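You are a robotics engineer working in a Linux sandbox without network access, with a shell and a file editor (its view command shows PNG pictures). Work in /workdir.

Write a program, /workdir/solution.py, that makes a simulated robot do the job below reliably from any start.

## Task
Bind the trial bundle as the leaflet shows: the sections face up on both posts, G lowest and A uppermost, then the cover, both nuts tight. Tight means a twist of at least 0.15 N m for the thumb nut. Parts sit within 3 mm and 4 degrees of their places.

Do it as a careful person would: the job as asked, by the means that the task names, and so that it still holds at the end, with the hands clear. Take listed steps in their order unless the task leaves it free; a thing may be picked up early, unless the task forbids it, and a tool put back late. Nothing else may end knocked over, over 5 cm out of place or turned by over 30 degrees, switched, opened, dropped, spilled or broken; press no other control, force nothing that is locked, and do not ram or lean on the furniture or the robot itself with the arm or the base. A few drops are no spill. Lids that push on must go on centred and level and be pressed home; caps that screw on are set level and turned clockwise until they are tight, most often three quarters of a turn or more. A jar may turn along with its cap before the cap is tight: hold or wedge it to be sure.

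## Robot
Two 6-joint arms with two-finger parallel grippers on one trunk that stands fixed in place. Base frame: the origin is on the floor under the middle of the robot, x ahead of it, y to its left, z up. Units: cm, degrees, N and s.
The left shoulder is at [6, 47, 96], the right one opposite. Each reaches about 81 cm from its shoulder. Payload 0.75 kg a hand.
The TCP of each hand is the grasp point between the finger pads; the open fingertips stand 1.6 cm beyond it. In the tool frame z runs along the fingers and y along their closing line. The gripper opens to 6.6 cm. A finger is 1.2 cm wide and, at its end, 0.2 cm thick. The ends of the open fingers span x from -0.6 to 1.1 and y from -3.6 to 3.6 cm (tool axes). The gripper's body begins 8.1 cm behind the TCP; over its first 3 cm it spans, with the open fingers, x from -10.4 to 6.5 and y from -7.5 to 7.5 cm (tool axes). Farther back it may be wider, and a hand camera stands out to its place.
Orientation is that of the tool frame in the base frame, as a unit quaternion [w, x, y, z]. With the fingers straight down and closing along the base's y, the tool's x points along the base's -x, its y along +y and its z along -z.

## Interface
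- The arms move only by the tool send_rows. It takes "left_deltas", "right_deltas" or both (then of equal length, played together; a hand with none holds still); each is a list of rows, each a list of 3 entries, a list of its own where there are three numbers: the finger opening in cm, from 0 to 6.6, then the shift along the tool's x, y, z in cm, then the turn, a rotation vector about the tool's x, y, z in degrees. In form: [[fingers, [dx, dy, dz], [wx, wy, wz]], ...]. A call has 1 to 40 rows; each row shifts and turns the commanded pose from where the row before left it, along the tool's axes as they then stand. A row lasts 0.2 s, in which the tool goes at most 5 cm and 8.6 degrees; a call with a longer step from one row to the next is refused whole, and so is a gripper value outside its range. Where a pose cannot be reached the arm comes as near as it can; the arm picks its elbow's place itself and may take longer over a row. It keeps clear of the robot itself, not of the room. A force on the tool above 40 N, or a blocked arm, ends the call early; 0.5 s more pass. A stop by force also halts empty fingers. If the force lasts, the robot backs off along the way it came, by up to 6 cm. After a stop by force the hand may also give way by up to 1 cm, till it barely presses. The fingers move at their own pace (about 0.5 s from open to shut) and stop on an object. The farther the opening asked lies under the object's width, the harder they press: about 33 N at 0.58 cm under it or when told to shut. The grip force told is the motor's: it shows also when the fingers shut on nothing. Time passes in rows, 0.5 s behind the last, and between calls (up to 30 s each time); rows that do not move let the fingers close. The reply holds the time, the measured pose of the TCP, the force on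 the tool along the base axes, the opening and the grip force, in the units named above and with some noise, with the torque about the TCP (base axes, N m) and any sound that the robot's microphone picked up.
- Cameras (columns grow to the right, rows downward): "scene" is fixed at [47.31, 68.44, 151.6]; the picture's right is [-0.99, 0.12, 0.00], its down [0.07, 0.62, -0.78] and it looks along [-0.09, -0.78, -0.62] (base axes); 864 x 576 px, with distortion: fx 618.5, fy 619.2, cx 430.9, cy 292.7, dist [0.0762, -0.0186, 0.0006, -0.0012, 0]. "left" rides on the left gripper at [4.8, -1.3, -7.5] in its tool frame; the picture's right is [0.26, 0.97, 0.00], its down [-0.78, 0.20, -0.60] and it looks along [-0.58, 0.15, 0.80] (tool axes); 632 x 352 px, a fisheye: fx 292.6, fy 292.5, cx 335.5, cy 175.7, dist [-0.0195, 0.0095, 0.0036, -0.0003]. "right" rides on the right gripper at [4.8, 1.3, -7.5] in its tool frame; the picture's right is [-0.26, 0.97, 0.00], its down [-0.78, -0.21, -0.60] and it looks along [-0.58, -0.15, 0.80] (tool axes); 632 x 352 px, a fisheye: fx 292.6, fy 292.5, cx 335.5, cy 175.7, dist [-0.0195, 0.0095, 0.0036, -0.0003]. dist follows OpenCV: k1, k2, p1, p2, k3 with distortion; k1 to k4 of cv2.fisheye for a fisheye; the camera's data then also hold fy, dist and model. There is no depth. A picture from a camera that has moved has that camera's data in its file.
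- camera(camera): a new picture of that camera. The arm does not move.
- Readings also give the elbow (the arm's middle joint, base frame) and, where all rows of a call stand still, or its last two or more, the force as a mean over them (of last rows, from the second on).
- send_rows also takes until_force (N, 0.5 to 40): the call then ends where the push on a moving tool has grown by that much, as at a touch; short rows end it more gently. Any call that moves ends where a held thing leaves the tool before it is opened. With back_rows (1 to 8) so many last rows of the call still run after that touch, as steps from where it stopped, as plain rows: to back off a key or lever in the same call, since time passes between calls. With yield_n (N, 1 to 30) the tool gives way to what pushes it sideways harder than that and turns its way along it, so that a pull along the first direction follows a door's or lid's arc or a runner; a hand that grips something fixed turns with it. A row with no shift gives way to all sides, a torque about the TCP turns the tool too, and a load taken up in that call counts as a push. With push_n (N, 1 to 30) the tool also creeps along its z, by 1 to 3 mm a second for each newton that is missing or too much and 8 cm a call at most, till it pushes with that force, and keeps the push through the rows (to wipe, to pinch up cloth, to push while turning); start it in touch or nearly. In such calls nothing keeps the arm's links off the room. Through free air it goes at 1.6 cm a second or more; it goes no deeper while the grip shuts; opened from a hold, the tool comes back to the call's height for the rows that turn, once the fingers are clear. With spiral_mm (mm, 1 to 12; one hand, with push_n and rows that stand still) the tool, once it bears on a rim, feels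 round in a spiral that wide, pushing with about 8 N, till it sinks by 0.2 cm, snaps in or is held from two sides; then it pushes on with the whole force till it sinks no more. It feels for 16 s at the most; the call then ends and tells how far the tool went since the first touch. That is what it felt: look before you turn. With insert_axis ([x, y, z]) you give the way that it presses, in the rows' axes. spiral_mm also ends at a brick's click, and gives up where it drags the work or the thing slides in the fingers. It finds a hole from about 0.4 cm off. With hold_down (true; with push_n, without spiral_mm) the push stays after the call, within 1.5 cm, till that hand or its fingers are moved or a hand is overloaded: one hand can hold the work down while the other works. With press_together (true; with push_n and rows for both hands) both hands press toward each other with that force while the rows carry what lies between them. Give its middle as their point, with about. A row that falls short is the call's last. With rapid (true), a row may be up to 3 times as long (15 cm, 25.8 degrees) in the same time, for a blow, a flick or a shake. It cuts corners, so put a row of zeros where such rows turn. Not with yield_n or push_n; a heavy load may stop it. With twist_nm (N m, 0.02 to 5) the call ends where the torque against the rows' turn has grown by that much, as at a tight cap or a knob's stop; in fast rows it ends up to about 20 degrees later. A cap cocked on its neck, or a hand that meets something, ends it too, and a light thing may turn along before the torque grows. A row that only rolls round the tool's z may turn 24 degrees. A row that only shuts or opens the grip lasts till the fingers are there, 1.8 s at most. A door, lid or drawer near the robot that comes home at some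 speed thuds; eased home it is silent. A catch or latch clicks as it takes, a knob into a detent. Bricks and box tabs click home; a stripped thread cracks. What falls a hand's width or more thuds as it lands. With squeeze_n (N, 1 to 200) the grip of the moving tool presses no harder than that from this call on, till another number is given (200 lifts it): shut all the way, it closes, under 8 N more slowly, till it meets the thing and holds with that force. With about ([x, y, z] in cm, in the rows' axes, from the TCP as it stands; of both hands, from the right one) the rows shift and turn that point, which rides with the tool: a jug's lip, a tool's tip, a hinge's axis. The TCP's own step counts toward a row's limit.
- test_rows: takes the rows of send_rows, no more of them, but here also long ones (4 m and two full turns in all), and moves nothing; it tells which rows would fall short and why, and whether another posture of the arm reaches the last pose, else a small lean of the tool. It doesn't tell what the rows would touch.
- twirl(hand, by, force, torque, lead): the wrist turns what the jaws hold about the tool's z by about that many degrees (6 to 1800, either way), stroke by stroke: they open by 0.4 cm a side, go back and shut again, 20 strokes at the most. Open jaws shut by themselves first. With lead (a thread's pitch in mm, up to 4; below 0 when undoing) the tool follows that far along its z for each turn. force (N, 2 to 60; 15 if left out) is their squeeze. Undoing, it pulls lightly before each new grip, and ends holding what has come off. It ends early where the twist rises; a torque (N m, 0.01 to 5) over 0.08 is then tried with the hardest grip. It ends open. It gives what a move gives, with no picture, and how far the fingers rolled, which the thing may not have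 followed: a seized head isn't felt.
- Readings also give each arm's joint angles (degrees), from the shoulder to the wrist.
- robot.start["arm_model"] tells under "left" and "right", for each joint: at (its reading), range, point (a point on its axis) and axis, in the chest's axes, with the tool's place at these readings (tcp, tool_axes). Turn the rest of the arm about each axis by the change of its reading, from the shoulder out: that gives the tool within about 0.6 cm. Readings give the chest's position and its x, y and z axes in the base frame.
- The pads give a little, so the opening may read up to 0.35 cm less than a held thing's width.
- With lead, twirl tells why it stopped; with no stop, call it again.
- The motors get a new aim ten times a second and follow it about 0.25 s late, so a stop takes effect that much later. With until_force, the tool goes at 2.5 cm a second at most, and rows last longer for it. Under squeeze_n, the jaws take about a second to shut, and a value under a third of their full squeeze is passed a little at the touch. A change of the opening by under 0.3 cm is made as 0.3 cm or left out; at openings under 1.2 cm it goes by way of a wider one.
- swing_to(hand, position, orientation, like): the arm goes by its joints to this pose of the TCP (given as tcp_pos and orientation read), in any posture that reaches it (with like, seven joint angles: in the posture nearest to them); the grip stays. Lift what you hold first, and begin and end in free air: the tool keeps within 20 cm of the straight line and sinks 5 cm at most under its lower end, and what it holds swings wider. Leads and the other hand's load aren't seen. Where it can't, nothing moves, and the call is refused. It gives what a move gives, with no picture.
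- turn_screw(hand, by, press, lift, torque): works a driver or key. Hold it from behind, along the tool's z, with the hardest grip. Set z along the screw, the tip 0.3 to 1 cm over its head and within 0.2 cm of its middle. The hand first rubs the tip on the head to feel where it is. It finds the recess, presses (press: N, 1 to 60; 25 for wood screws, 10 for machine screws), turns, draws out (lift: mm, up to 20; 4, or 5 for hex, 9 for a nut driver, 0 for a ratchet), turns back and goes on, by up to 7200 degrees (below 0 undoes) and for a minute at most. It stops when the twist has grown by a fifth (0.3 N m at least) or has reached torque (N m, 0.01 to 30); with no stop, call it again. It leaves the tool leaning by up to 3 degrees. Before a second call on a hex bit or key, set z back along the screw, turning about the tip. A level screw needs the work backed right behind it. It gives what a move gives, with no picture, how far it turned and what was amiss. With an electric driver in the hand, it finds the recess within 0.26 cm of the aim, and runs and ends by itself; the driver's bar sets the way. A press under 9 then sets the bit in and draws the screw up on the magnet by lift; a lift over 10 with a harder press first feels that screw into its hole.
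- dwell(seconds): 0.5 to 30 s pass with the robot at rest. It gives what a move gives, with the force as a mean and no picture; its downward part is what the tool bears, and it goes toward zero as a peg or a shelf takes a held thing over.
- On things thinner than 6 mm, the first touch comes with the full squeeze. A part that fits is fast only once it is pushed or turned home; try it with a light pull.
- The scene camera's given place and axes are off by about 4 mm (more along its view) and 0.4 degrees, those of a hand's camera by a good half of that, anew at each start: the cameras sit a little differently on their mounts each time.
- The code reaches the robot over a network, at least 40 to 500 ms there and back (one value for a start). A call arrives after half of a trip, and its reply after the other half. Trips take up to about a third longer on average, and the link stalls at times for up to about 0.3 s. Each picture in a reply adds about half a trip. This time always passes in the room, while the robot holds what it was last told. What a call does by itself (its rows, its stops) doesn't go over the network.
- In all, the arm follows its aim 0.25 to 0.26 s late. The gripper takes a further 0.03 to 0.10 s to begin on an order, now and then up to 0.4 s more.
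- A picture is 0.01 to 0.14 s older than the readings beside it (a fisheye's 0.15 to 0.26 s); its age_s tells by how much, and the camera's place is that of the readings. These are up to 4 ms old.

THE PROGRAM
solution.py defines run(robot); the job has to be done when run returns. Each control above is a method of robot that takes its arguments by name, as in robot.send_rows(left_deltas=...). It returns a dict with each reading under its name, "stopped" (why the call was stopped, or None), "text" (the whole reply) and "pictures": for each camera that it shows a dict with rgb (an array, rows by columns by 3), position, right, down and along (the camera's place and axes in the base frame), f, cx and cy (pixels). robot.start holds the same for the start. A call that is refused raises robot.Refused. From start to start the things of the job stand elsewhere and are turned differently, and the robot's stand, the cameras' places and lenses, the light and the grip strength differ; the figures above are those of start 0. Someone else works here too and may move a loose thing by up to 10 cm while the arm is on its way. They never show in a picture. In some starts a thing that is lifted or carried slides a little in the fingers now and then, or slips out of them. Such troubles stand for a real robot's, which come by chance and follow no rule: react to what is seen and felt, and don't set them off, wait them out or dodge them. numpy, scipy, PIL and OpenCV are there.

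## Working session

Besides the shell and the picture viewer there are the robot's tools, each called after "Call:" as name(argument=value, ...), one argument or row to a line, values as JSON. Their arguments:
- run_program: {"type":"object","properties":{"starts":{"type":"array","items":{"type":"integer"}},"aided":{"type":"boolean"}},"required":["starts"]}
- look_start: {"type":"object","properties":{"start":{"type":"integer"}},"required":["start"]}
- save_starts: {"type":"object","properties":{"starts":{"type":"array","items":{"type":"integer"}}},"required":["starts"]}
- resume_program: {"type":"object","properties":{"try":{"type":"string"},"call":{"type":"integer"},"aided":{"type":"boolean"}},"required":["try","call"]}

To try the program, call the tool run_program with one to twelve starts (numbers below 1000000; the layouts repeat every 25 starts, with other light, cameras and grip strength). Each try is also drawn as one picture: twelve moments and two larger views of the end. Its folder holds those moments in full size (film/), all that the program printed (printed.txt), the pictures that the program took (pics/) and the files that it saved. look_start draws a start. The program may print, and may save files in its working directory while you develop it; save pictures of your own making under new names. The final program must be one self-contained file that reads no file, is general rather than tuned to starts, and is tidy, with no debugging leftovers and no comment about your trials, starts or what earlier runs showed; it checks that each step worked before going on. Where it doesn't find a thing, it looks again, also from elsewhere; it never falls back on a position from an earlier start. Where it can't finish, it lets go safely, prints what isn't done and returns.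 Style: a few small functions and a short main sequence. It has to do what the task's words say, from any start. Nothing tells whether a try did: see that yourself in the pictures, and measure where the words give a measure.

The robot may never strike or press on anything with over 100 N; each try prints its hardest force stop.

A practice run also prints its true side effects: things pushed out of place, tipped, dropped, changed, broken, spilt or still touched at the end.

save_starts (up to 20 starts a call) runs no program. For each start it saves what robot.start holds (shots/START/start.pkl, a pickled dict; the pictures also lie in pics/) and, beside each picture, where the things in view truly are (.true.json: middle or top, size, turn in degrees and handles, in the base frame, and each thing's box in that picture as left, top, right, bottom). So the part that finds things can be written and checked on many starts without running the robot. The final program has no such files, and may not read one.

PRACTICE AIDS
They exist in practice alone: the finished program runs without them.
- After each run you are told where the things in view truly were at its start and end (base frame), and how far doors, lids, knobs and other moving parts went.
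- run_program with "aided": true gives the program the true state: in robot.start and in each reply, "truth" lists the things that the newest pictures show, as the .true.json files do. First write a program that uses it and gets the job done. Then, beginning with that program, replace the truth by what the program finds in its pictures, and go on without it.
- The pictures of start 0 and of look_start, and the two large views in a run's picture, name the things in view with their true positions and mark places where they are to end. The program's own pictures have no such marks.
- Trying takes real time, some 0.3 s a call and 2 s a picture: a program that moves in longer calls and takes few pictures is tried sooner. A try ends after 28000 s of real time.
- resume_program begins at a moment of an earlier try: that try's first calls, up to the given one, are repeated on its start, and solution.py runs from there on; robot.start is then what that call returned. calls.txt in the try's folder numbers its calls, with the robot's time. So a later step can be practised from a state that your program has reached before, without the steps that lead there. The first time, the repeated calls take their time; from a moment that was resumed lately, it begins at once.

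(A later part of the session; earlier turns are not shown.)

```bash
cd /workdir && cat src/00_head.py src/10_space.py src/20_things.py src/40_arm.py
```

```text
"""Bind the trial bundle: seven sections and the cover onto two posts, then both thumb nuts."""
from contextlib import suppress
from copy import copy
from itertools import combinations, permutations, product

import cv2
import numpy as np
from scipy.linalg import block_diag
from scipy.optimize import least_squares, linear_sum_assignment
from scipy.sparse.csgraph import dijkstra
from scipy.spatial import ConvexHull
from scipy.spatial.transform import Rotation
LOG = []  # dbg

# ---------------------------------------------------------------- poses (4 x 4, cm and degrees)

inv, norm = np.linalg.inv, np.linalg.norm
X, Y, Z = np.eye(3)


def pose(axes=np.eye(3), at=(0, 0, 0)):
    result = np.tile(np.eye(4), np.broadcast_shapes(np.shape(axes)[:-2], np.shape(at)[:-1]) + (1, 1))
    result[..., :3, :3], result[..., :3, 3] = axes, at
    return result


def shift(x=0., y=0., z=0.):
    return pose(at=np.stack(np.broadcast_arrays(x, y, z), -1))


def turn(x=0., y=0., z=0.):
    vector = np.stack(np.broadcast_arrays(x, y, z), -1).astype(float)
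    axes = Rotation.from_rotvec(np.nan_to_num(vector).reshape(-1, 3), degrees=True).as_matrix()
    return pose(axes.reshape(vector.shape + (3,)))


def twist(step):
    """A pose as its shift and its rotation vector."""
    return np.concatenate([step[..., :3, 3], Rotation.from_matrix(step[..., :3, :3]).as_rotvec(degrees=True)], -1)


def untwist(six):
    six = np.moveaxis(six, -1, 0)
    return shift(*six[:3]) @ turn(*six[3:])


def between(start, end, count):
    return start @ untwist(np.linspace(0, twist(inv(start) @ end), count + 1)[1:])


def place(frame, points):
    points = np.asarray(points, float)
    moved = points.reshape(-1, 3) @ frame[..., :3, :3].swapaxes(-1, -2) + frame[..., None, :3, 3]
    return moved.reshape(frame.shape[:-2] + points.shape)


def unit(vectors):
    return vectors / (norm(vectors, axis=-1, keepdims=True) + 1e-12)


def grid(*ranges):
    return np.stack(np.meshgrid(*ranges, indexing="ij"), -1).reshape(-1, len(ranges)).astype(float)


def spread(limit, step):
    return np.arange(-int(limit / step), int(limit / step) + 1) * step


class Solid:
    """The convex hull of some corners, with points along its edges."""

    def __init__(self, corners):
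        self.planes = np.unique(ConvexHull(corners).equations.round(5), axis=0)
        on = abs(corners @ self.planes[:, :3].T + self.planes[:, 3]) < .01
        self.points = np.concatenate([corners] + [
            np.linspace(corners[i], corners[j], 2 + int(norm(corners[i] - corners[j]) / 3))[1:-1]
            for i, j in combinations(range(len(corners)), 2) if (on[i] & on[j]).sum() > 1])

    def hides(self, eye, points):
        outside = self.planes[:, :3] @ eye + self.planes[:, 3] + .02
        rate = (points - eye) @ self.planes[:, :3].T + 1e-12
        cut = -outside / rate
        return np.where(rate < 0, cut, 0).max(-1).clip(0) < np.where(rate > 0, cut, 1).min(-1).clip(None, 1)


def box(xs, ys, zs):
    return Solid(grid(xs, ys, zs))


def outline(solids):
    return np.concatenate([solid.points for solid in solids])


# ---------------------------------------------------------------- the things' shapes

TABLE, BOARD = 74., 80.2  # heights of the table and of the back board's face
POSTS, POST_TOP = np.array([[0., -4., 0.], [0., 4., 0.]]), 5.25
NUT_RADIUS, NUT_HEIGHT, DISC = 1.135, 1.3, .85  # the last is the height of the disc's middle
STANCES = [np.eye(4), shift(z=NUT_HEIGHT) @ turn(y=180),  # of a nut: upright, upside down, on its rim
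           *turn(z=np.arange(0, 360, 20)) @ shift(-DISC, 0, NUT_RADIUS) @ turn(y=90)]
STACK = [  # from below: name, paint, thickness, place of the tab
    ("section G", "grey", .4, -9), ("section F", "pink", .6, -6), ("section E", "blue", .6, -3),
    ("section D", "green", .6, 0), ("section C", "yellow", .7, 3), ("section B", "orange", .4, 6),
    ("section A", "red", .5, 9), ("cover", "purple", .2, None)]


def edge(start, end, outward, facing=Z, beyond=(0, 0, 0), spacing=.4):
    """Marks along a line where paint ends. Each holds its point, the line's way, the way out of the paint,
    the painted face's normal and that of a face beyond which has the same paint."""
    start, end = np.array(start, float), np.array(end, float)
    count = max(1, int(norm(end - start) / spacing))
    points = start + (end - start) * (np.arange(count)[:, None] + .5) / count
    return np.stack(np.broadcast_arrays(points, unit(end - start), outward, facing, beyond), 1)


def window(xs, ys):
    """Marks round a rectangle that is left out of the paint."""
    return np.concatenate([edge((x, ys[0] + .3, 0), (x, ys[1] - .3, 0), side * X) for x, side in zip(xs, (1, -1))] +
                          [edge((xs[0] + .3, y, 0), (xs[1] - .3, y, 0), side * Y) for y, side in zip(ys, (1, -1))])


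def ring(centre, radius, sign, count=12):
    ways = turn(z=np.arange(count) * 360 / count)[:, :3, 0]
    return np.stack(np.broadcast_arrays(centre + radius * ways, np.cross(Z, ways), sign * ways, Z, 0 * Z), 1)


def box_edges(*spans):
    """Marks on the long edges of a painted box, once for either face that meets there."""
    axes, marks = np.eye(3), []
    for (i, j, k), a, b in product(permutations(range(3)), (0, 1), (0, 1)):
        start, end = np.zeros(3), np.zeros(3)
        start[[i, j, k]] = spans[i][a], spans[j][b], spans[k][0]
        end[[i, j, k]] = spans[i][a], spans[j][b], spans[k][1]
        if norm(end - start) > .5:
            marks.append(edge(start, end, (2 * a - 1) * axes[i], (2 * b - 1) * axes[j], (2 * a - 1) * axes[i]))
    return np.concatenate(marks)


class Body:
    """A rigid thing: its solids, its pose, its paint and the marks where that ends."""

    def __init__(self, solids, frame=np.eye(4), paint=None, marks=np.zeros((0, 5, 3))):
        self.solids, self.pose, self.paint, self.marks = solids, frame, paint, marks

    def marks_for(self, eye):
        """The marks that show from a point given in the body's frame."""
        sight = unit(eye - self.marks[:, 0])
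        return self.marks[((sight * self.marks[:, 3]).sum(-1) > .08) & ((sight * self.marks[:, 4]).sum(-1) <= .08)]


class Plate(Body):
    """A section or a board. The origin is on its face between the holes; x runs from the tab edge to the holes."""

    def __init__(self, name, paint, thickness, tab, label=True):
        self.name, self.thickness, self.label = name, thickness, label
        self.front, self.back, side, sheet = (-13.9, 1.5, 10.8, .2) if tab is None else (-13.6, 1.2, 10.5, .08)
        spans = (self.front, self.back), (-side, side)
        solids, marks = [box(*spans, (-thickness, 0))], [box_edges(*spans, (-sheet, 0))]
        if tab is not None:
            solids.append(box((self.front - 1.4, self.front + .1), (tab - 1.5, tab + 1.5), (-sheet - .1, .1)))
        if label:
            marks += [window((-11, -3.8) if tab is None else (-10.72, -5.71), (-7, 7))]
            marks += [ring(hole, .32, -1) for hole in POSTS]
        super().__init__(solids, paint=paint, marks=np.concatenate(marks))

    def marks_for(self, eye):
        marks = super().marks_for(eye)
        if self.paint == "grey" and self.pose[2, 2] > .5:  # upright white sides look the same
            marks[marks[:, 0, 2] < 0, 0, 2] = -self.thickness
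        return marks[unit(eye - marks[:, 0])[:, 2] > .1]


class Round(Body):
    """Upright brass cylinders, known by their outline against whatever lies behind them."""

    def __init__(self, centres, radius, bottom, top):
        self.centres, self.radius, self.bottom, self.top = centres, radius, bottom, top
        rim = ring(0, radius, 1)[:, 0]
        super().__init__([Solid(np.r_[centre + rim + bottom * Z, centre + rim + top * Z]) for centre in centres])

    def marks_for(self, eye):
        marks = []
        for centre in self.centres:
            side = unit(np.cross(Z, eye - centre))
            for way in side, -side:
                foot = centre + self.radius * way
                marks.append(edge(foot + self.bottom * Z, foot + self.top * Z, way, spacing=.2))
            for height in self.bottom, self.top:
                rim = ring(centre + height * Z, self.radius, 1, 12 + int(20 * self.radius))
                near = ((eye - rim[:, 0]) * rim[:, 2]).sum(-1) > 0
                marks.append(rim[near != ((eye[2] > height) == (height == self.top))])
        return np.concatenate(marks)


class Nut(Body):
    """A thumb nut: a disc with a dark bore, on a short hub. The origin is in the middle of the hub's underside."""
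    disc, hub = Round([0 * Z], NUT_RADIUS, .43, NUT_HEIGHT - .03), Round([0 * Z], .75, .02, .43)
    bore = ring(NUT_HEIGHT * Z, .25, 1)
    bore = np.r_[bore, ring(0 * Z, .25, 1) * [1, 1, -1]]

    def __init__(self, frame):
        super().__init__(self.disc.solids + self.hub.solids, frame)

    @property
    def foot(self):
        """The place on the ground under the disc's middle."""
        return shift(*place(self.pose, DISC * Z)[:2], place(self.pose, outline(self.solids))[:, 2].min() - .02)

    def marks_for(self, eye):
        marks = [self.bore[(unit(eye - self.bore[:, 0]) * self.bore[:, 3]).sum(-1) > .3]]
        for part, other in permutations((self.disc, self.hub)):
            rim = part.marks_for(eye)
            marks.append(rim[~other.solids[0].hides(eye, 2 * (rim[:, 0] - .1 * rim[:, 2]) - eye)])
        return np.concatenate(marks)


def wooden_jig():
    """The jig's platform, lip and fences. The origin is between the posts, on the back board."""
    spans = [((-14.39, 2.36), (-11.67, 11.67), (-1.48, -.28)), ((-14.42, -14.), (-11.2, 11.2), (-.28, .05)),
             ((1.63, 2.35), (-11.68, 11.68), (-.28, .7)), ((-6.13, 1.63), (10.93, 11.68), (-.28, .7)),
             ((-6.13, 1.63), (-11.68, -10.93), (-.28, .7))]
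    return Body([box(*span) for span in spans], paint="wood", marks=np.concatenate([box_edges(*s) for s in spans]))


# ---------------------------------------------------------------- the arms

UPPER_ARM, FOREARM, HAND = (5.955, 30.), 30., 20.
LOWEST, HIGHEST = np.array([-120, -70, 16, -171, 12, -171]), np.array([120, 69.5, 165, 171, 116, 171])
# How far friction and sag leave each joint from its aim, going down and going up.
LAG = np.array([[.17, 2.3, .8, .17, .2, .2], [-.2, .12, -.25, -.15, -.3, -.15]])
# The doubt about each joint's zero, about the shoulder's pose and about the camera's mount.
ARM_DOUBT = np.array([2.5, 1.5, 1.5, 4, 2, 3, 3, 3, .15, .1, .1, .4, .2, .2, .2, .25, .25, .25])
EMPTY = .07  # fingers that have shut on nothing are nearer than this
FINGER = np.concatenate([grid((-.6, .9), (0, .3), [1.6]), grid((-1.2, 1.75), (0, 2.9), [-2.6]),
                         grid((-1.8, 2.1), (0, 3.6), [-4.2]), grid((-2, 2.3), (0, 3.6), [-8.1])])
LINKS = [[box((-2.5, 8), (-3.5, 3.5), (8, 33))], [box((0, 32), (-3.2, 3.2), (-3, 3))],
         [box((-2.2, 2.3), (-7.5, 7.5), (-10.6, -8.1)), box((-3.3, 3.3), (-3.5, 3.5), (-21, -10)),
          box((-10.6, -3), (-2.6, 2.6), (-15, -9.2)),
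          Solid(np.r_[grid((2.6, 5.4), (-2.4, 2.4), [-6.9]), grid((2.6, 6.5), (-2.4, 2.4), (-9.2, -10.6))])]]


class Unfinished(Exception):
    """A step that can't be done."""


class Dropped(Unfinished):
    """What a hand carried has left it."""


def fingers(width, frame=np.eye(4)):
    return [Solid(place(frame, FINGER * [1, sign, 1] + sign * width / 2 * Y)) for sign in (-1, 1)]


def gripper(width):
    return LINKS[2] + fingers(width)


def links(base, side, joints):
    """The poses of the upper arm, the forearm and the tool."""
    waist, shoulder, elbow, roll, bend, spin = np.moveaxis(joints, -1, 0)
    upper = base @ turn(z=side * waist) @ turn(y=shoulder)
    fore = upper @ shift(UPPER_ARM[0], 0, UPPER_ARM[1]) @ turn(y=elbow - 90) @ turn(x=side * roll)
    return upper, fore, fore @ shift(FOREARM) @ turn(y=bend + 90) @ turn(z=side * spin) @ shift(z=HAND)


def joints_for(base, side, tools):
    """The joints that give these tool poses; out of reach the elbow comes out straight."""
    tools = inv(base) @ tools
    x, y, z = np.moveaxis(tools[..., :3, 3] - HAND * tools[..., :3, 2], -1, 0)
    upper, crook = np.hypot(*UPPER_ARM), np.arctan2(*UPPER_ARM)
    reach = norm([x, y, z], axis=0)
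    at_shoulder = np.arccos(np.clip((upper ** 2 + reach ** 2 - FOREARM ** 2) / (2 * upper * reach), -1, 1))
    at_elbow = np.arccos(np.clip((reach ** 2 - upper ** 2 - FOREARM ** 2) / (2 * upper * FOREARM), -1, 1))
    waist, shoulder, elbow = np.degrees([np.arctan2(y, x), np.arctan2(np.hypot(x, y), z) - at_shoulder - crook,
                                         at_elbow + crook])
    rest = inv(turn(z=waist) @ turn(y=shoulder + elbow - 90)) @ tools @ turn(y=-90)
    roll, bend, spin = np.degrees([np.arctan2(rest[..., 1, 0], -rest[..., 2, 0]),
                                   np.arccos(rest[..., 0, 0].clip(-1, 1)),
                                   np.arctan2(rest[..., 0, 1], rest[..., 0, 2])])
    return np.stack([side * waist, shoulder, elbow, side * roll, bend, side * spin], -1)


class Arm:
    """One arm. Its joints and its tool pose are the true ones, as far as its camera has shown the readings' errors."""

    def __init__(self, robot, hand):
        self.robot, self.hand, self.side = robot, hand, 1 if hand == "right" else -1
        model, chest = robot.start["arm_model"][hand], np.round(robot.start["chest position"], 1)
        self.shoulder = shift(*(chest + model["point"][1]))
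        self.errors, self.sightings, self.sag = np.zeros(18), [], np.zeros(6)
        self.held, self.in_hand, self.opening, self.squeeze = None, np.eye(4), 6.6, 200
        self.take_in(robot.start)
        self.aim, self.mount = self.told, inv(self.told) @ View(robot.start["pictures"][hand]).pose

    def take_in(self, reply):
        w, *xyz = reply[self.hand + "_orientation"]
        self.told = pose(Rotation.from_quat([*xyz, w]).as_matrix(), reply[self.hand + "_tcp_pos"])
        self.width, self.reply = reply[self.hand + "_gripper_width"], reply
        if self.held:
            self.held.pose = self.tool @ self.in_hand

    @property
    def joints(self):
        return joints_for(self.shoulder, self.side, self.told) + self.errors[:6]

    @property
    def tool(self):
        return self.links(self.joints)[2]

    @property
    def base(self):
        return self.shoulder @ untwist(self.errors[6:12])

    def links(self, joints):
        return links(self.base, self.side, joints)

    def solve(self, tools):
        return joints_for(self.base, self.side, tools)

    def strain(self, joints):
        """A cost that grows toward the joints' limits and is infinite beyond them."""
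        room = np.minimum(joints - self.errors[:6] - LOWEST, HIGHEST - joints + self.errors[:6])
        return np.where(room > 0, np.exp(-room.clip(0) / 8), np.inf).sum(-1)

    def camera(self, read, errors):
        tool = links(self.shoulder @ untwist(errors[6:12]), self.side, read + errors[:6])[2]
        return tool @ self.mount @ untwist(errors[12:])

    def limbs(self, joints):
        return [Body(solids, frame) for solids, frame in zip(LINKS, self.links(joints))]

    def bodies(self):
        return [*self.limbs(self.joints)[:2], Body(gripper(self.width), self.tool)]

    def view(self, reply):
        return View(reply["pictures"][self.hand], fingers(self.width, inv(self.mount)))

    def look(self):
        """A new picture from the hand's camera, at the pose where that is believed to be."""
        self.take_in(self.robot.dwell(seconds=.5))
        view = self.view(self.robot.camera(camera=self.hand))
        view.read = joints_for(self.shoulder, self.side, view.pose @ inv(self.mount))
        view.pose = self.camera(view.read, self.errors)
        return view

    def calibrate(self, view):
        """Learn from one more picture whose true pose was found."""
        scatter = view.scatter + np.diag(np.repeat([.06, .12], 3) ** 2)
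        self.sightings.append((view.read, inv(view.pose), inv(np.linalg.cholesky(scatter))))
        self.fit_errors()

    def fit_errors(self):
        read, back, weight = map(np.array, zip(*self.sightings))

        def misses(errors):
            miss = weight @ twist(back @ self.camera(read, errors))[..., None]
            return np.r_[miss.ravel(), errors / ARM_DOUBT]

        self.errors = least_squares(misses, self.errors, loss="soft_l1", f_scale=2, max_nfev=12).x

    def aim_for(self, joints, way=0):
        """The pose to command for these joints, when each comes down (-1), comes up (1) or rests (0)."""
        lag = self.sag + (LAG[0] * (1 - way) + LAG[1] * (1 + way)) / 2
        return links(self.shoulder, self.side, joints - self.errors[:6] - lag)[2]

    def resume(self):
        """Make the commanded pose known again: rows only shift it, and stops and contacts do so too."""
        aim = self.aim_for(self.joints)
        x, y, z, w = Rotation.from_matrix(aim[:3, :3]).as_quat().tolist()
        with suppress(self.robot.Refused):
            self.take_in(self.robot.swing_to(hand=self.hand, position=aim[:3, 3].tolist(), orientation=[w, x, y, z]))
            self.aim = aim

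    def send(self, aims, **options):
        poses = [self.aim]
        for aim in aims:
            step = twist(inv(poses[-1]) @ aim)
            poses.extend(between(poses[-1], aim, 1 + int(max(norm(step[:3]) / 4.9, norm(step[3:]) / 8.5))))
        steps, self.aim = twist(inv(poses[:-1]) @ poses[1:]), poses[-1]
        for first in range(0, len(steps), 40):
            rows = [[float(self.opening), step[:3].tolist(), step[3:].tolist()] for step in steps[first:first + 40]]
            self.take_in(self.robot.send_rows(**{self.hand + "_deltas": rows}, **options))
            self.halt = self.reply["stopped"] or "out of reach" * ("out of reach" in self.reply["text"])
            print("lag", joints_for(self.shoulder, self.side, self.told) - joints_for(self.shoulder, self.side, self.aim))
            if self.halt or "push_n" in options:
                self.aim = self.told
            if self.held and self.width < EMPTY:
                self.held = None
                raise Dropped(f"the {self.hand} hand has lost its load")
            if self.halt:
                break
        return not self.halt

    def rub_down(self, force):
        """Push straight down, and feel round in a spiral till the tool sinks."""
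        self.send([self.aim] * 2, push_n=force, spiral_mm=4, insert_axis=(-self.told[2, :3]).tolist())

    def grip(self, opening, squeeze=200):
        if (opening, squeeze) != (self.opening, self.squeeze):
            self.opening, self.squeeze = opening, squeeze
            self.send([self.aim_for(self.joints)] * 2, squeeze_n=squeeze)

    def follow(self, path, pace=1., way=None, **options):
        """Drive the joints through a path, each aimed past its goal by its lag; tell whether nothing stopped them."""
        path = np.vstack([self.joints, path])
        legs = [np.linspace(a, b, 2 + int(abs(b - a).max() / 2))[1:] for a, b in zip(path, path[1:])]
        fine = np.vstack([path[:1], *legs])
        tools = self.links(fine)[2]
        steps = twist(inv(tools[:-1]) @ tools[1:])
        clock = np.r_[0, np.maximum(norm(steps[:, :3], axis=1) / 3.5, norm(steps[:, 3:], axis=1) / 6.5).cumsum() / pace]
        ticks = np.linspace(0, clock[-1], 2 + int(clock[-1]))
        marks = np.array([np.interp(ticks, clock, column) for column in fine.T]).T
        trend, aims = np.zeros(6), []
        for before, mark in zip(marks, marks[1:]):
            trend = (.8 * trend + (mark - before) / .1).clip(-1, 1)
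            aims.append(self.aim_for(mark, trend if way is None else way))
        return self.send(aims, **options)

    def glide(self, tool, pace=.5):
        """Move the tool straight to a pose; go on when it's only stopped by parting from what it has let go."""
        step = twist(inv(self.tool) @ tool)
        self.follow(self.solve(between(self.tool, tool, 1 + int(norm(step[:3]) + norm(step[3:]) / 3))), pace)
        if "left the tool" in self.halt:
            self.glide(tool, pace)

    def settle(self, tool, tolerance, onward=-Z, point=(0, 0, 0)):
        """Bring a point of the tool exactly to its place. At each try all joints come from 2 cm behind, the way
        that they turn when the tool goes on, so that their lags repeat and can be learnt."""
        self.resume()
        goal = self.solve(tool)
        run_up = 2 * (self.solve(shift(*onward) @ tool) - goal)
        way = np.copysign(1, run_up)
        for _ in range(4):
            self.follow([goal - way * np.maximum(abs(run_up), [.5, 1, 1.2, .8, .8, .8])], .5, -way)
            self.follow([goal], .13, way)
            miss = place(self.tool, point) - place(tool, point)
            print("settle", miss)
            if self.halt:
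                break
            self.sag = (self.sag + .8 * (self.joints - goal)).clip(-1, 1)
            if norm(miss - .5 * (miss @ onward) * onward) < tolerance:
                break

    def close_in(self, tool, standoff, tolerance=.2):
        """Line the open fingers up while they are clear of a thing, then move them straight round it.
        Give how far they end from their place."""
        self.settle(tool @ shift(z=-standoff), tolerance, tool[:3, 2])
        self.glide(tool, .15)
        print("closed", twist(inv(tool) @ self.tool)[:3])
        return norm((self.tool - tool)[:3, 3])
```

```bash
cd /workdir && cat src/50_room.py src/60_survey.py src/90_main.py
```

```text
# ---------------------------------------------------------------- the room and the ways through it

PARKED = np.array([0, -35, 95, 0, 100, 0.])
WORK_AREA = shift(50, -15, BOARD)  # the middle of the part of the table that is searched
UPRIGHT = pose(np.array([-Z, -X, Y]).T)  # a plate standing on its hole edge and facing along y


class Sorter(Body):
    """Four slots in a row along y, which is also the way that the plates face."""

    def __init__(self, frame, plates):
        super().__init__([box((-8, 8), (-10, 10), (0, 5))], frame)
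        self.plates, self.aside = list(plates), np.zeros(3)
        for plate, y in zip(plates, (np.arange(4) - 1.5) * 5.5):
            plate.pose = frame @ shift(0, y + plate.thickness / 2, 1.4 + plate.back) @ UPRIGHT

    def move(self, motion):
        for body in self, *self.plates:
            body.pose = motion @ body.pose

    def hull(self):
        if not self.plates:
            return self
        points = np.concatenate([place(inv(self.pose) @ plate.pose, outline(plate.solids)) for plate in self.plates])
        return Body(self.solids + [box(*np.c_[points.min(0) - .3, points.max(0) + .3])], self.pose)


class Room:
    """What is known of the things, and the two arms among them."""

    def __init__(self, robot):
        self.robot, self.left, self.right = robot, Arm(robot, "left"), Arm(robot, "right")
        self.jig, self.posts = wooden_jig(), Round(POSTS, .25, 0, POST_TOP - .17)
        self.plates, self.stack = [Plate(*entry) for entry in STACK], [Plate("back board", "purple", .2, None, False)]
        self.sorters, self.bound = [], []
        self.table = Body([box((10, 120), (-120, 120), (0, TABLE))])
        self.stand = Body([box((-40, 18), (-90, 90), (78, 83.3))])
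        self.unseen = [Body([box((20, 120), (-120, 120), (0, 92))])]
        self.put_jig(WORK_AREA)

    def put_jig(self, frame):
        self.jig.pose = self.posts.pose = self.stack[0].pose = frame

    @property
    def height(self):
        return sum(plate.thickness for plate in self.stack[1:])

    def other(self, arm):
        return self.left if arm is self.right else self.right

    def furniture(self):
        """The table, the robot's stand, and the leaflet somewhere behind the jig."""
        leaflet = Solid(np.r_[grid((4.5, 36), (-32, 32), [-6]), grid((17, 36), (-32, 32), [21])])
        return [self.table, self.stand, Body([leaflet], self.jig.pose)]

    def bundle(self):
        """The jig on its runners, with all that lies on it."""
        pile = np.r_[grid((-13.9, 1.6), (-10.9, 10.9), (-1, self.height)), grid([-15.1], (-10.5, -7.5), [0]),
                     grid([-15.1], (7.5, 10.5), [max(0, self.height - .2)])]
        runners = [box((-12, 1), (y - 1, y + 1), (-6.2, -1.5)) for y in (-8.7, 8.7)]
        posts = [box((-.3, .3), (y - .3, y + .3), (0, POST_TOP)) for y in POSTS[:, 1]]
        return Body([*runners, box((-14.4, 2.4), (-11.7, 11.7), (-1.5, .7)), Solid(pile), *posts], self.jig.pose)

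    def obstacles(self, arm):
        other, sorters = self.other(arm), [sorter.hull() for sorter in self.sorters]
        return [*self.furniture(), *other.bodies(), *filter(None, [other.held]), self.bundle(), *sorters,
                *self.bound, *self.unseen]

    def screens(self, arm=None):
        """All that may hide something from that arm's camera."""
        standing = [plate for sorter in self.sorters for plate in sorter.plates]
        bodies = [self.jig, self.stack[-1], *self.sorters, *standing]
        for each in self.left, self.right:
            bodies += [*filter(None, [each.held]), *(each.bodies() if each is not arm else [])]
        return bodies


def gaps(arm, joints, obstacles, width=None):
    """For each posture, how far the arm and its load stay from each obstacle."""
    load = [place(arm.in_hand, outline(arm.held.solids))] if arm.held else []
    parts = outline(LINKS[0]), outline(LINKS[1]), np.concatenate([outline(gripper(width or arm.width)), *load])
    points = np.concatenate([place(*pair) for pair in zip(arm.links(np.reshape(joints, (-1, 6))), parts)], axis=1)
    return distances(points, obstacles)


def distances(points, obstacles):
    """From each set of points to each obstacle."""
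    flat = np.r_[points.reshape(-1, 3).T, np.ones((1, points[..., 0].size))].astype(np.float32)

    def to(solid, frame):
        return (np.float32(solid.planes @ inv(frame)) @ flat).max(0).reshape(points.shape[:-1]).min(-1)

    return np.stack([np.min([to(solid, body.pose) for solid in body.solids], axis=0) for body in obstacles], -1)


def route(arm, goal, obstacles, margin):
    """A short path of joints to the goal, searched among random postures. Only near its ends may the margin shrink."""
    ends, random = np.array([arm.joints, goal]), np.random.default_rng(int(9 * margin))
    at_ends = gaps(arm, ends, obstacles)

    def clear(joints):
        away = abs(joints[:, None] - ends).max(-1)[..., None]
        return (gaps(arm, joints, obstacles) > np.minimum(margin, (at_ends - .3 + margin / 40 * away).min(1))).all(-1)

    def passable(a, b):
        return clear(np.linspace(a, b, 3 + int(abs(b - a).max() / 2.5))).all()

    if passable(*ends):
        return ends[1:]
    nearby = shift(*(random.normal([-3, 0, 8], 6, (120, 1, 3)).T)).reshape(-1, 1, 4, 4) @ arm.links(ends)[2]
    anywhere = ends[0] + random.random((250, 1)) * (goal - ends[0]) + random.normal([0, -12, -5, 0, 0, 0], 20, (250, 6))
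    nodes = np.r_[arm.solve(nearby).reshape(-1, 6), anywhere]
    nodes = nodes[np.isfinite(arm.strain(nodes))]
    nodes = np.r_[ends, nodes[clear(nodes)]]
    lengths, checked = 4 + norm((nodes[:, None] - nodes) * [1, 1, 1, .4, .5, .3], axis=-1) ** 1.1, set()
    for _ in range(600):
        before, path = dijkstra(lengths, indices=1, return_predecessors=True)[1], [0]
        while before[path[-1]] >= 0:
            path.append(before[path[-1]])
        if path[-1] != 1:
            break
        for pair in zip(path, path[1:]):
            if pair not in checked and not passable(*nodes[list(pair)]):
                lengths[pair] = lengths[pair[::-1]] = 0
                break
            checked.add(pair)
        else:
            return nodes[path[1:]]
    if margin > 1:
        return route(arm, goal, obstacles, margin / 2)
    raise Unfinished(f"the {arm.hand} arm finds no free way")


def travel(room, arm, goal):
    arm.resume()
    arm.sag = arm.sag * np.exp(-norm(goal - arm.joints) / 30)
    if not arm.follow(route(arm, goal, room.obstacles(arm), 3), .7 if arm.held else 1.):
        raise Unfinished(f"the {arm.hand} arm was stopped on its way: {arm.halt}")


def park(room, arm):
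    if abs(arm.joints - PARKED).max() > 10:
        travel(room, arm, PARKED)


def viewpoint(room, arm, bodies, nearest, shun=(), obstacles=(), margin=4., screens=(), way=-Z, cone=90):
    """The posture from which the arm's camera tells most about these bodies, away from those to be shunned.
    It looks the given way, give or take so many degrees."""
    random, count = np.random.default_rng(len(shun)), 30000
    centre = np.mean([place(body.pose, solid.points).mean(0) for body in bodies for solid in body.solids[:2]], axis=0)
    along = unit(random.normal(way, cone / 75, (count, 3)))
    right = unit(np.cross(along, random.normal(size=(count, 3))))
    ranges = np.linspace(nearest, nearest + 24, count)[:, None]
    cameras = pose(np.stack([right, np.cross(along, right), along], -1), centre - along * ranges)
    cameras = cameras @ turn(x=random.uniform(-16, -4, count))
    joints = arm.solve(cameras @ inv(arm.mount))
    keep, blocking = [], [*room.obstacles(arm), *obstacles]
    easy = (arm.strain(joints) < 1.1) & (along @ way > np.cos(np.radians(cone)))
    for part in np.array_split(np.flatnonzero(easy), 12):
        if len(part) and len(keep) < 150:
            keep.extend(part[gaps(arm, joints[part], blocking).min(-1) > margin][:50])
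    if not keep:
        raise Unfinished(f"the {arm.hand} camera can't be brought into view")
    view, screens, worth = arm.view(room.robot.start), [*bodies, *screens], []
    for view.pose, posture in zip(cameras[keep], joints[keep]):
        rows = [leverage(view, *view.marks(body, screens)[::2], body.pose) for body in bodies]
        told = np.mean([np.linalg.slogdet(part.T @ part + np.eye(6))[1] for part in rows])
        near = sum(np.exp(-norm(posture - other) / 40) for other in shun)
        worth.append(told - 12 * near - 2 * arm.strain(posture) - norm(posture - arm.joints) / 100)
    return joints[keep[np.argmax(worth)]]


# ---------------------------------------------------------------- finding the things

def register(room, view, limit, others=()):
    """Find a camera's true pose from the jig in its picture, up to so many degrees from where it is believed."""
    top = room.stack[-1]
    motions = about(view.pose, [0], [0], [-1, 0, 1], *[spread(limit, .7)] * 2, spread(.8 * limit, 2))
    view.pose = inv(search(view, [room.jig, top], motions, others)[0]) @ view.pose
    view.adapt(top, [room.jig, *others])
    free = {view: within(1.5, 3), top: within((.05, .05, .02), .2)}
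    return matched(fit(view, [room.jig, top, room.posts], free, others, (12, 12, 8, 8, 6, 6, 4, 3, 2)), 80)


def find_jig(room):
    """Find roughly where the jig is: with the fixed camera, or else with the hands' cameras from several places."""
    motions, tried = about(WORK_AREA, spread(22, .8), spread(40, .8), [0], [0], [0], spread(12, 4)), []
    for arm in None, *[room.right, room.left] * 3:
        if arm:
            park(room, room.other(arm))
            tried.append(viewpoint(room, arm, [room.jig], 34, tried, margin=6, cone=30))
            travel(room, arm, tried[-1])
        view = arm.look() if arm else View(room.robot.camera(camera="scene")["pictures"]["scene"])
        room.put_jig(search(view, [room.jig, *room.stack], motions, width=.6)[0] @ WORK_AREA)
        if register(room, view, 1.5, room.screens(arm)):
            return
        room.put_jig(WORK_AREA)
    raise Unfinished("the jig is not in sight")


def calibrate(room, arm, views=3):
    """Learn the errors of an arm's readings from pictures of the jig, taken in unlike postures."""
    park(room, room.other(arm))
    tried = []
    while len(arm.sightings) < views:
        if len(tried) > views + 3:
            raise Unfinished(f"the {arm.hand} camera doesn't find the jig")
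        tried.append(viewpoint(room, arm, [room.jig], 26, tried, margin=3 if arm.sightings else 6))
        travel(room, arm, tried[-1])
        view = arm.look()
        if register(room, view, 4 if len(arm.sightings) > 1 else 10):
            arm.calibrate(view)


def anchor(room):
    """Correct the jig's place, so that the shoulders come out where they are on the robot."""
    arms = room.left, room.right
    left, right = (arm.base[:2, 3] for arm in arms)
    middle = np.mean([arm.shoulder[:2, 3] for arm in arms], axis=0)
    motion = shift(*middle) @ turn(z=np.degrees(np.arctan2(*left - right))) @ shift(*-(left + right) / 2)
    room.put_jig(motion @ room.jig.pose)
    print("anchor", twist(motion), twist(room.jig.pose))
    for arm in arms:
        arm.sightings = [(read, back @ inv(motion), weight) for read, back, weight in arm.sightings]
        arm.errors[6:12] = twist(inv(arm.shoulder) @ motion @ arm.base)
        arm.fit_errors()


def spot_sorter(view, centre, plates):
    """The row of four of these plates, somewhere round a point, that matches the picture best. If only three
    show, the fourth is taken to be the nearest, seen edge on."""
    along, across, best = spread(18, 1.5), spread(24, .5), (-1,)
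    shifts = shift(*grid(along, across).T)
    toward = view.pose[:3, 3] - centre
    for yaw in np.degrees(np.arctan2(-toward[0], toward[1])) + spread(75, 5):
        frame, scores = shift(*centre) @ turn(z=yaw), []
        neighbour = Body([box((-20, 20), (.1, .2), (0, 11))], frame)
        for plate in plates:
            plate.pose = frame @ shift(0, plate.thickness / 2, 1.4 + plate.back) @ UPRIGHT
            scores.append(contrast(view, plate, frame @ shifts @ inv(frame) @ plate.pose, [plate, neighbour], .8, 24))
        scores = np.reshape(scores, (len(plates), len(along), len(across)))
        rows = np.stack([scores[..., 11 * slot:len(across) - 33 + 11 * slot] for slot in range(4)])
        total = rows.max(1).clip(.15).sum(0) + .005 * across[:-33]
        i, j = np.unravel_index(total.argmax(), total.shape)
        if total[i, j] > best[0]:
            best = total[i, j], frame @ shift(along[i], across[j] + 8.25), rows[..., i, j]
    return Sorter(best[1], [plates[k] for k in linear_sum_assignment(-best[2])[1]])


def fit_sorter(view, sorter, limit):
    """Bring a sorter and its plates to where the picture shows them, up to so many cm from where they were."""
    plates, believed = sorter.plates, view.pose
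    for reach, step in [(limit, .15 + limit / 14), (.9, .3)] if limit > 1 else []:
        yaws = spread(3 * reach, 5 * step)
        motions = about(sorter.pose, spread(reach, 2 * step), spread(reach, step), [0], [0], [0], yaws)
        sorter.move(search(view, plates, motions, [sorter], step + .1)[0])
    for plate in plates:
        view.adapt(plate, [sorter, *plates])
    doubt = within(.4, .7, place(inv(view.pose), sorter.pose[:3, 3] + 12 * Z))
    met = fit(view, plates, {view: doubt}, [sorter])
    if matched(met, 30):
        sorter.move(believed @ inv(view.pose))
    return met


def shows_all(view, sorter):
    """Fit a sorter to a picture; tell whether that shows each of its plates in its slot and in its own paint."""
    def paint(shade):
        names = [entry[1] for entry in STACK]
        return min(names, key=lambda name: norm(tint(np.array(PAINTS[name])) - tint(np.array(shade)), axis=1).min())

    mets = fit_sorter(view, sorter, 2)
    return matched(mets, 100, .6) and all(found > 17 and paint(view.paints[plate.paint][-1]) == plate.paint
                                          for found, plate in zip(mets[:, 0], sorter.plates))


def front_view(room, sorter, reach, tried, margin=4):
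    """A picture of a sorter from its front, by the arm that it faces, in a posture not tried yet."""
    arm = room.left if sorter.pose[1, 1] > 0 else room.right
    park(room, room.other(arm))
    arm.grip(6.6)
    way = unit(-sorter.pose[:3, 1] - Z)
    tried.append(viewpoint(room, arm, sorter.plates, reach, tried[-2:], margin=margin, way=way, cone=20))
    travel(room, arm, tried[-1])
    return arm.look()


def find_sorters(room):
    """Look on either side of the jig till every plate has been found in a sorter."""
    missing, tried = list(room.plates), []
    for x, y in (-8, 30), (-8, -30), (-16, 26), (-16, -26), (0, 26), (0, -26), (-8, 40), (-8, -40):
        centre = place(room.jig.pose, [x, y, TABLE - BOARD])
        if not missing or any(norm(sorter.pose[:3, 3] - centre) < 25 for sorter in room.sorters):
            continue
        sorter = Sorter(shift(*centre) @ turn(z=180 * (y > 0)), missing[:4])
        for reach in 40, 34:
            view = front_view(room, sorter, reach, tried)
            sorter = spot_sorter(view, sorter.pose[:3, 3], missing)
            if shows_all(view, sorter):
                room.sorters.append(sorter)
                missing = [plate for plate in missing if plate not in sorter.plates]
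                break
    if missing:
        raise Unfinished("not found: " + ", ".join(plate.name for plate in missing))
    room.unseen = []


def survey(room):
    for arm in room.left, room.right:
        arm.resume()
        arm.glide(shift(z=max(0, 108 - arm.tool[2, 3])) @ arm.tool, 1)
    for arm in room.right, room.left:
        park(room, arm)
    find_jig(room)
    for arm in room.left, room.right:
        calibrate(room, arm)
    anchor(room)
    find_sorters(room)


# ---------------------------------------------------------------- the job

def let_go(room, arm):
    """Lower what the hand still holds till it rests on something, and draw the hand back."""
    with suppress(Unfinished):
        if arm.held:
            down = between(arm.tool, shift(z=TABLE - arm.tool[2, 3]) @ arm.tool, 12)
            arm.follow(arm.solve(down), .15, until_force=12)
            arm.glide(shift(z=1.5) @ arm.tool)
    arm.held = None
    arm.grip(max(arm.opening, NUT_OPENING))
    arm.glide(arm.tool @ APPROACH[-1, 0])
    with suppress(Unfinished):
        park(room, arm)


def run(robot):
    room = Room(robot)
    try:
        survey(room)
        for plate in room.plates:
            lay(room, plate)
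        park(room, room.left)
        for post in POSTS:
            bind(room, room.jig.pose @ shift(*post + POST_TOP * Z))
        for sorter in room.sorters:
            if sorter.aside.any():
                slide(room, sorter, -sorter.aside)
        print("The bundle is bound.")
    except (Unfinished, robot.Refused) as reason:
        left_over = [plate.name for plate in room.plates if plate not in room.stack] + ["a nut"] * (2 - len(room.bound))
        print(f"Stopped, as {reason}. Not in place: {', '.join(left_over)}.")
    for arm in room.right, room.left:
        with suppress(robot.Refused):
            let_go(room, arm)
```

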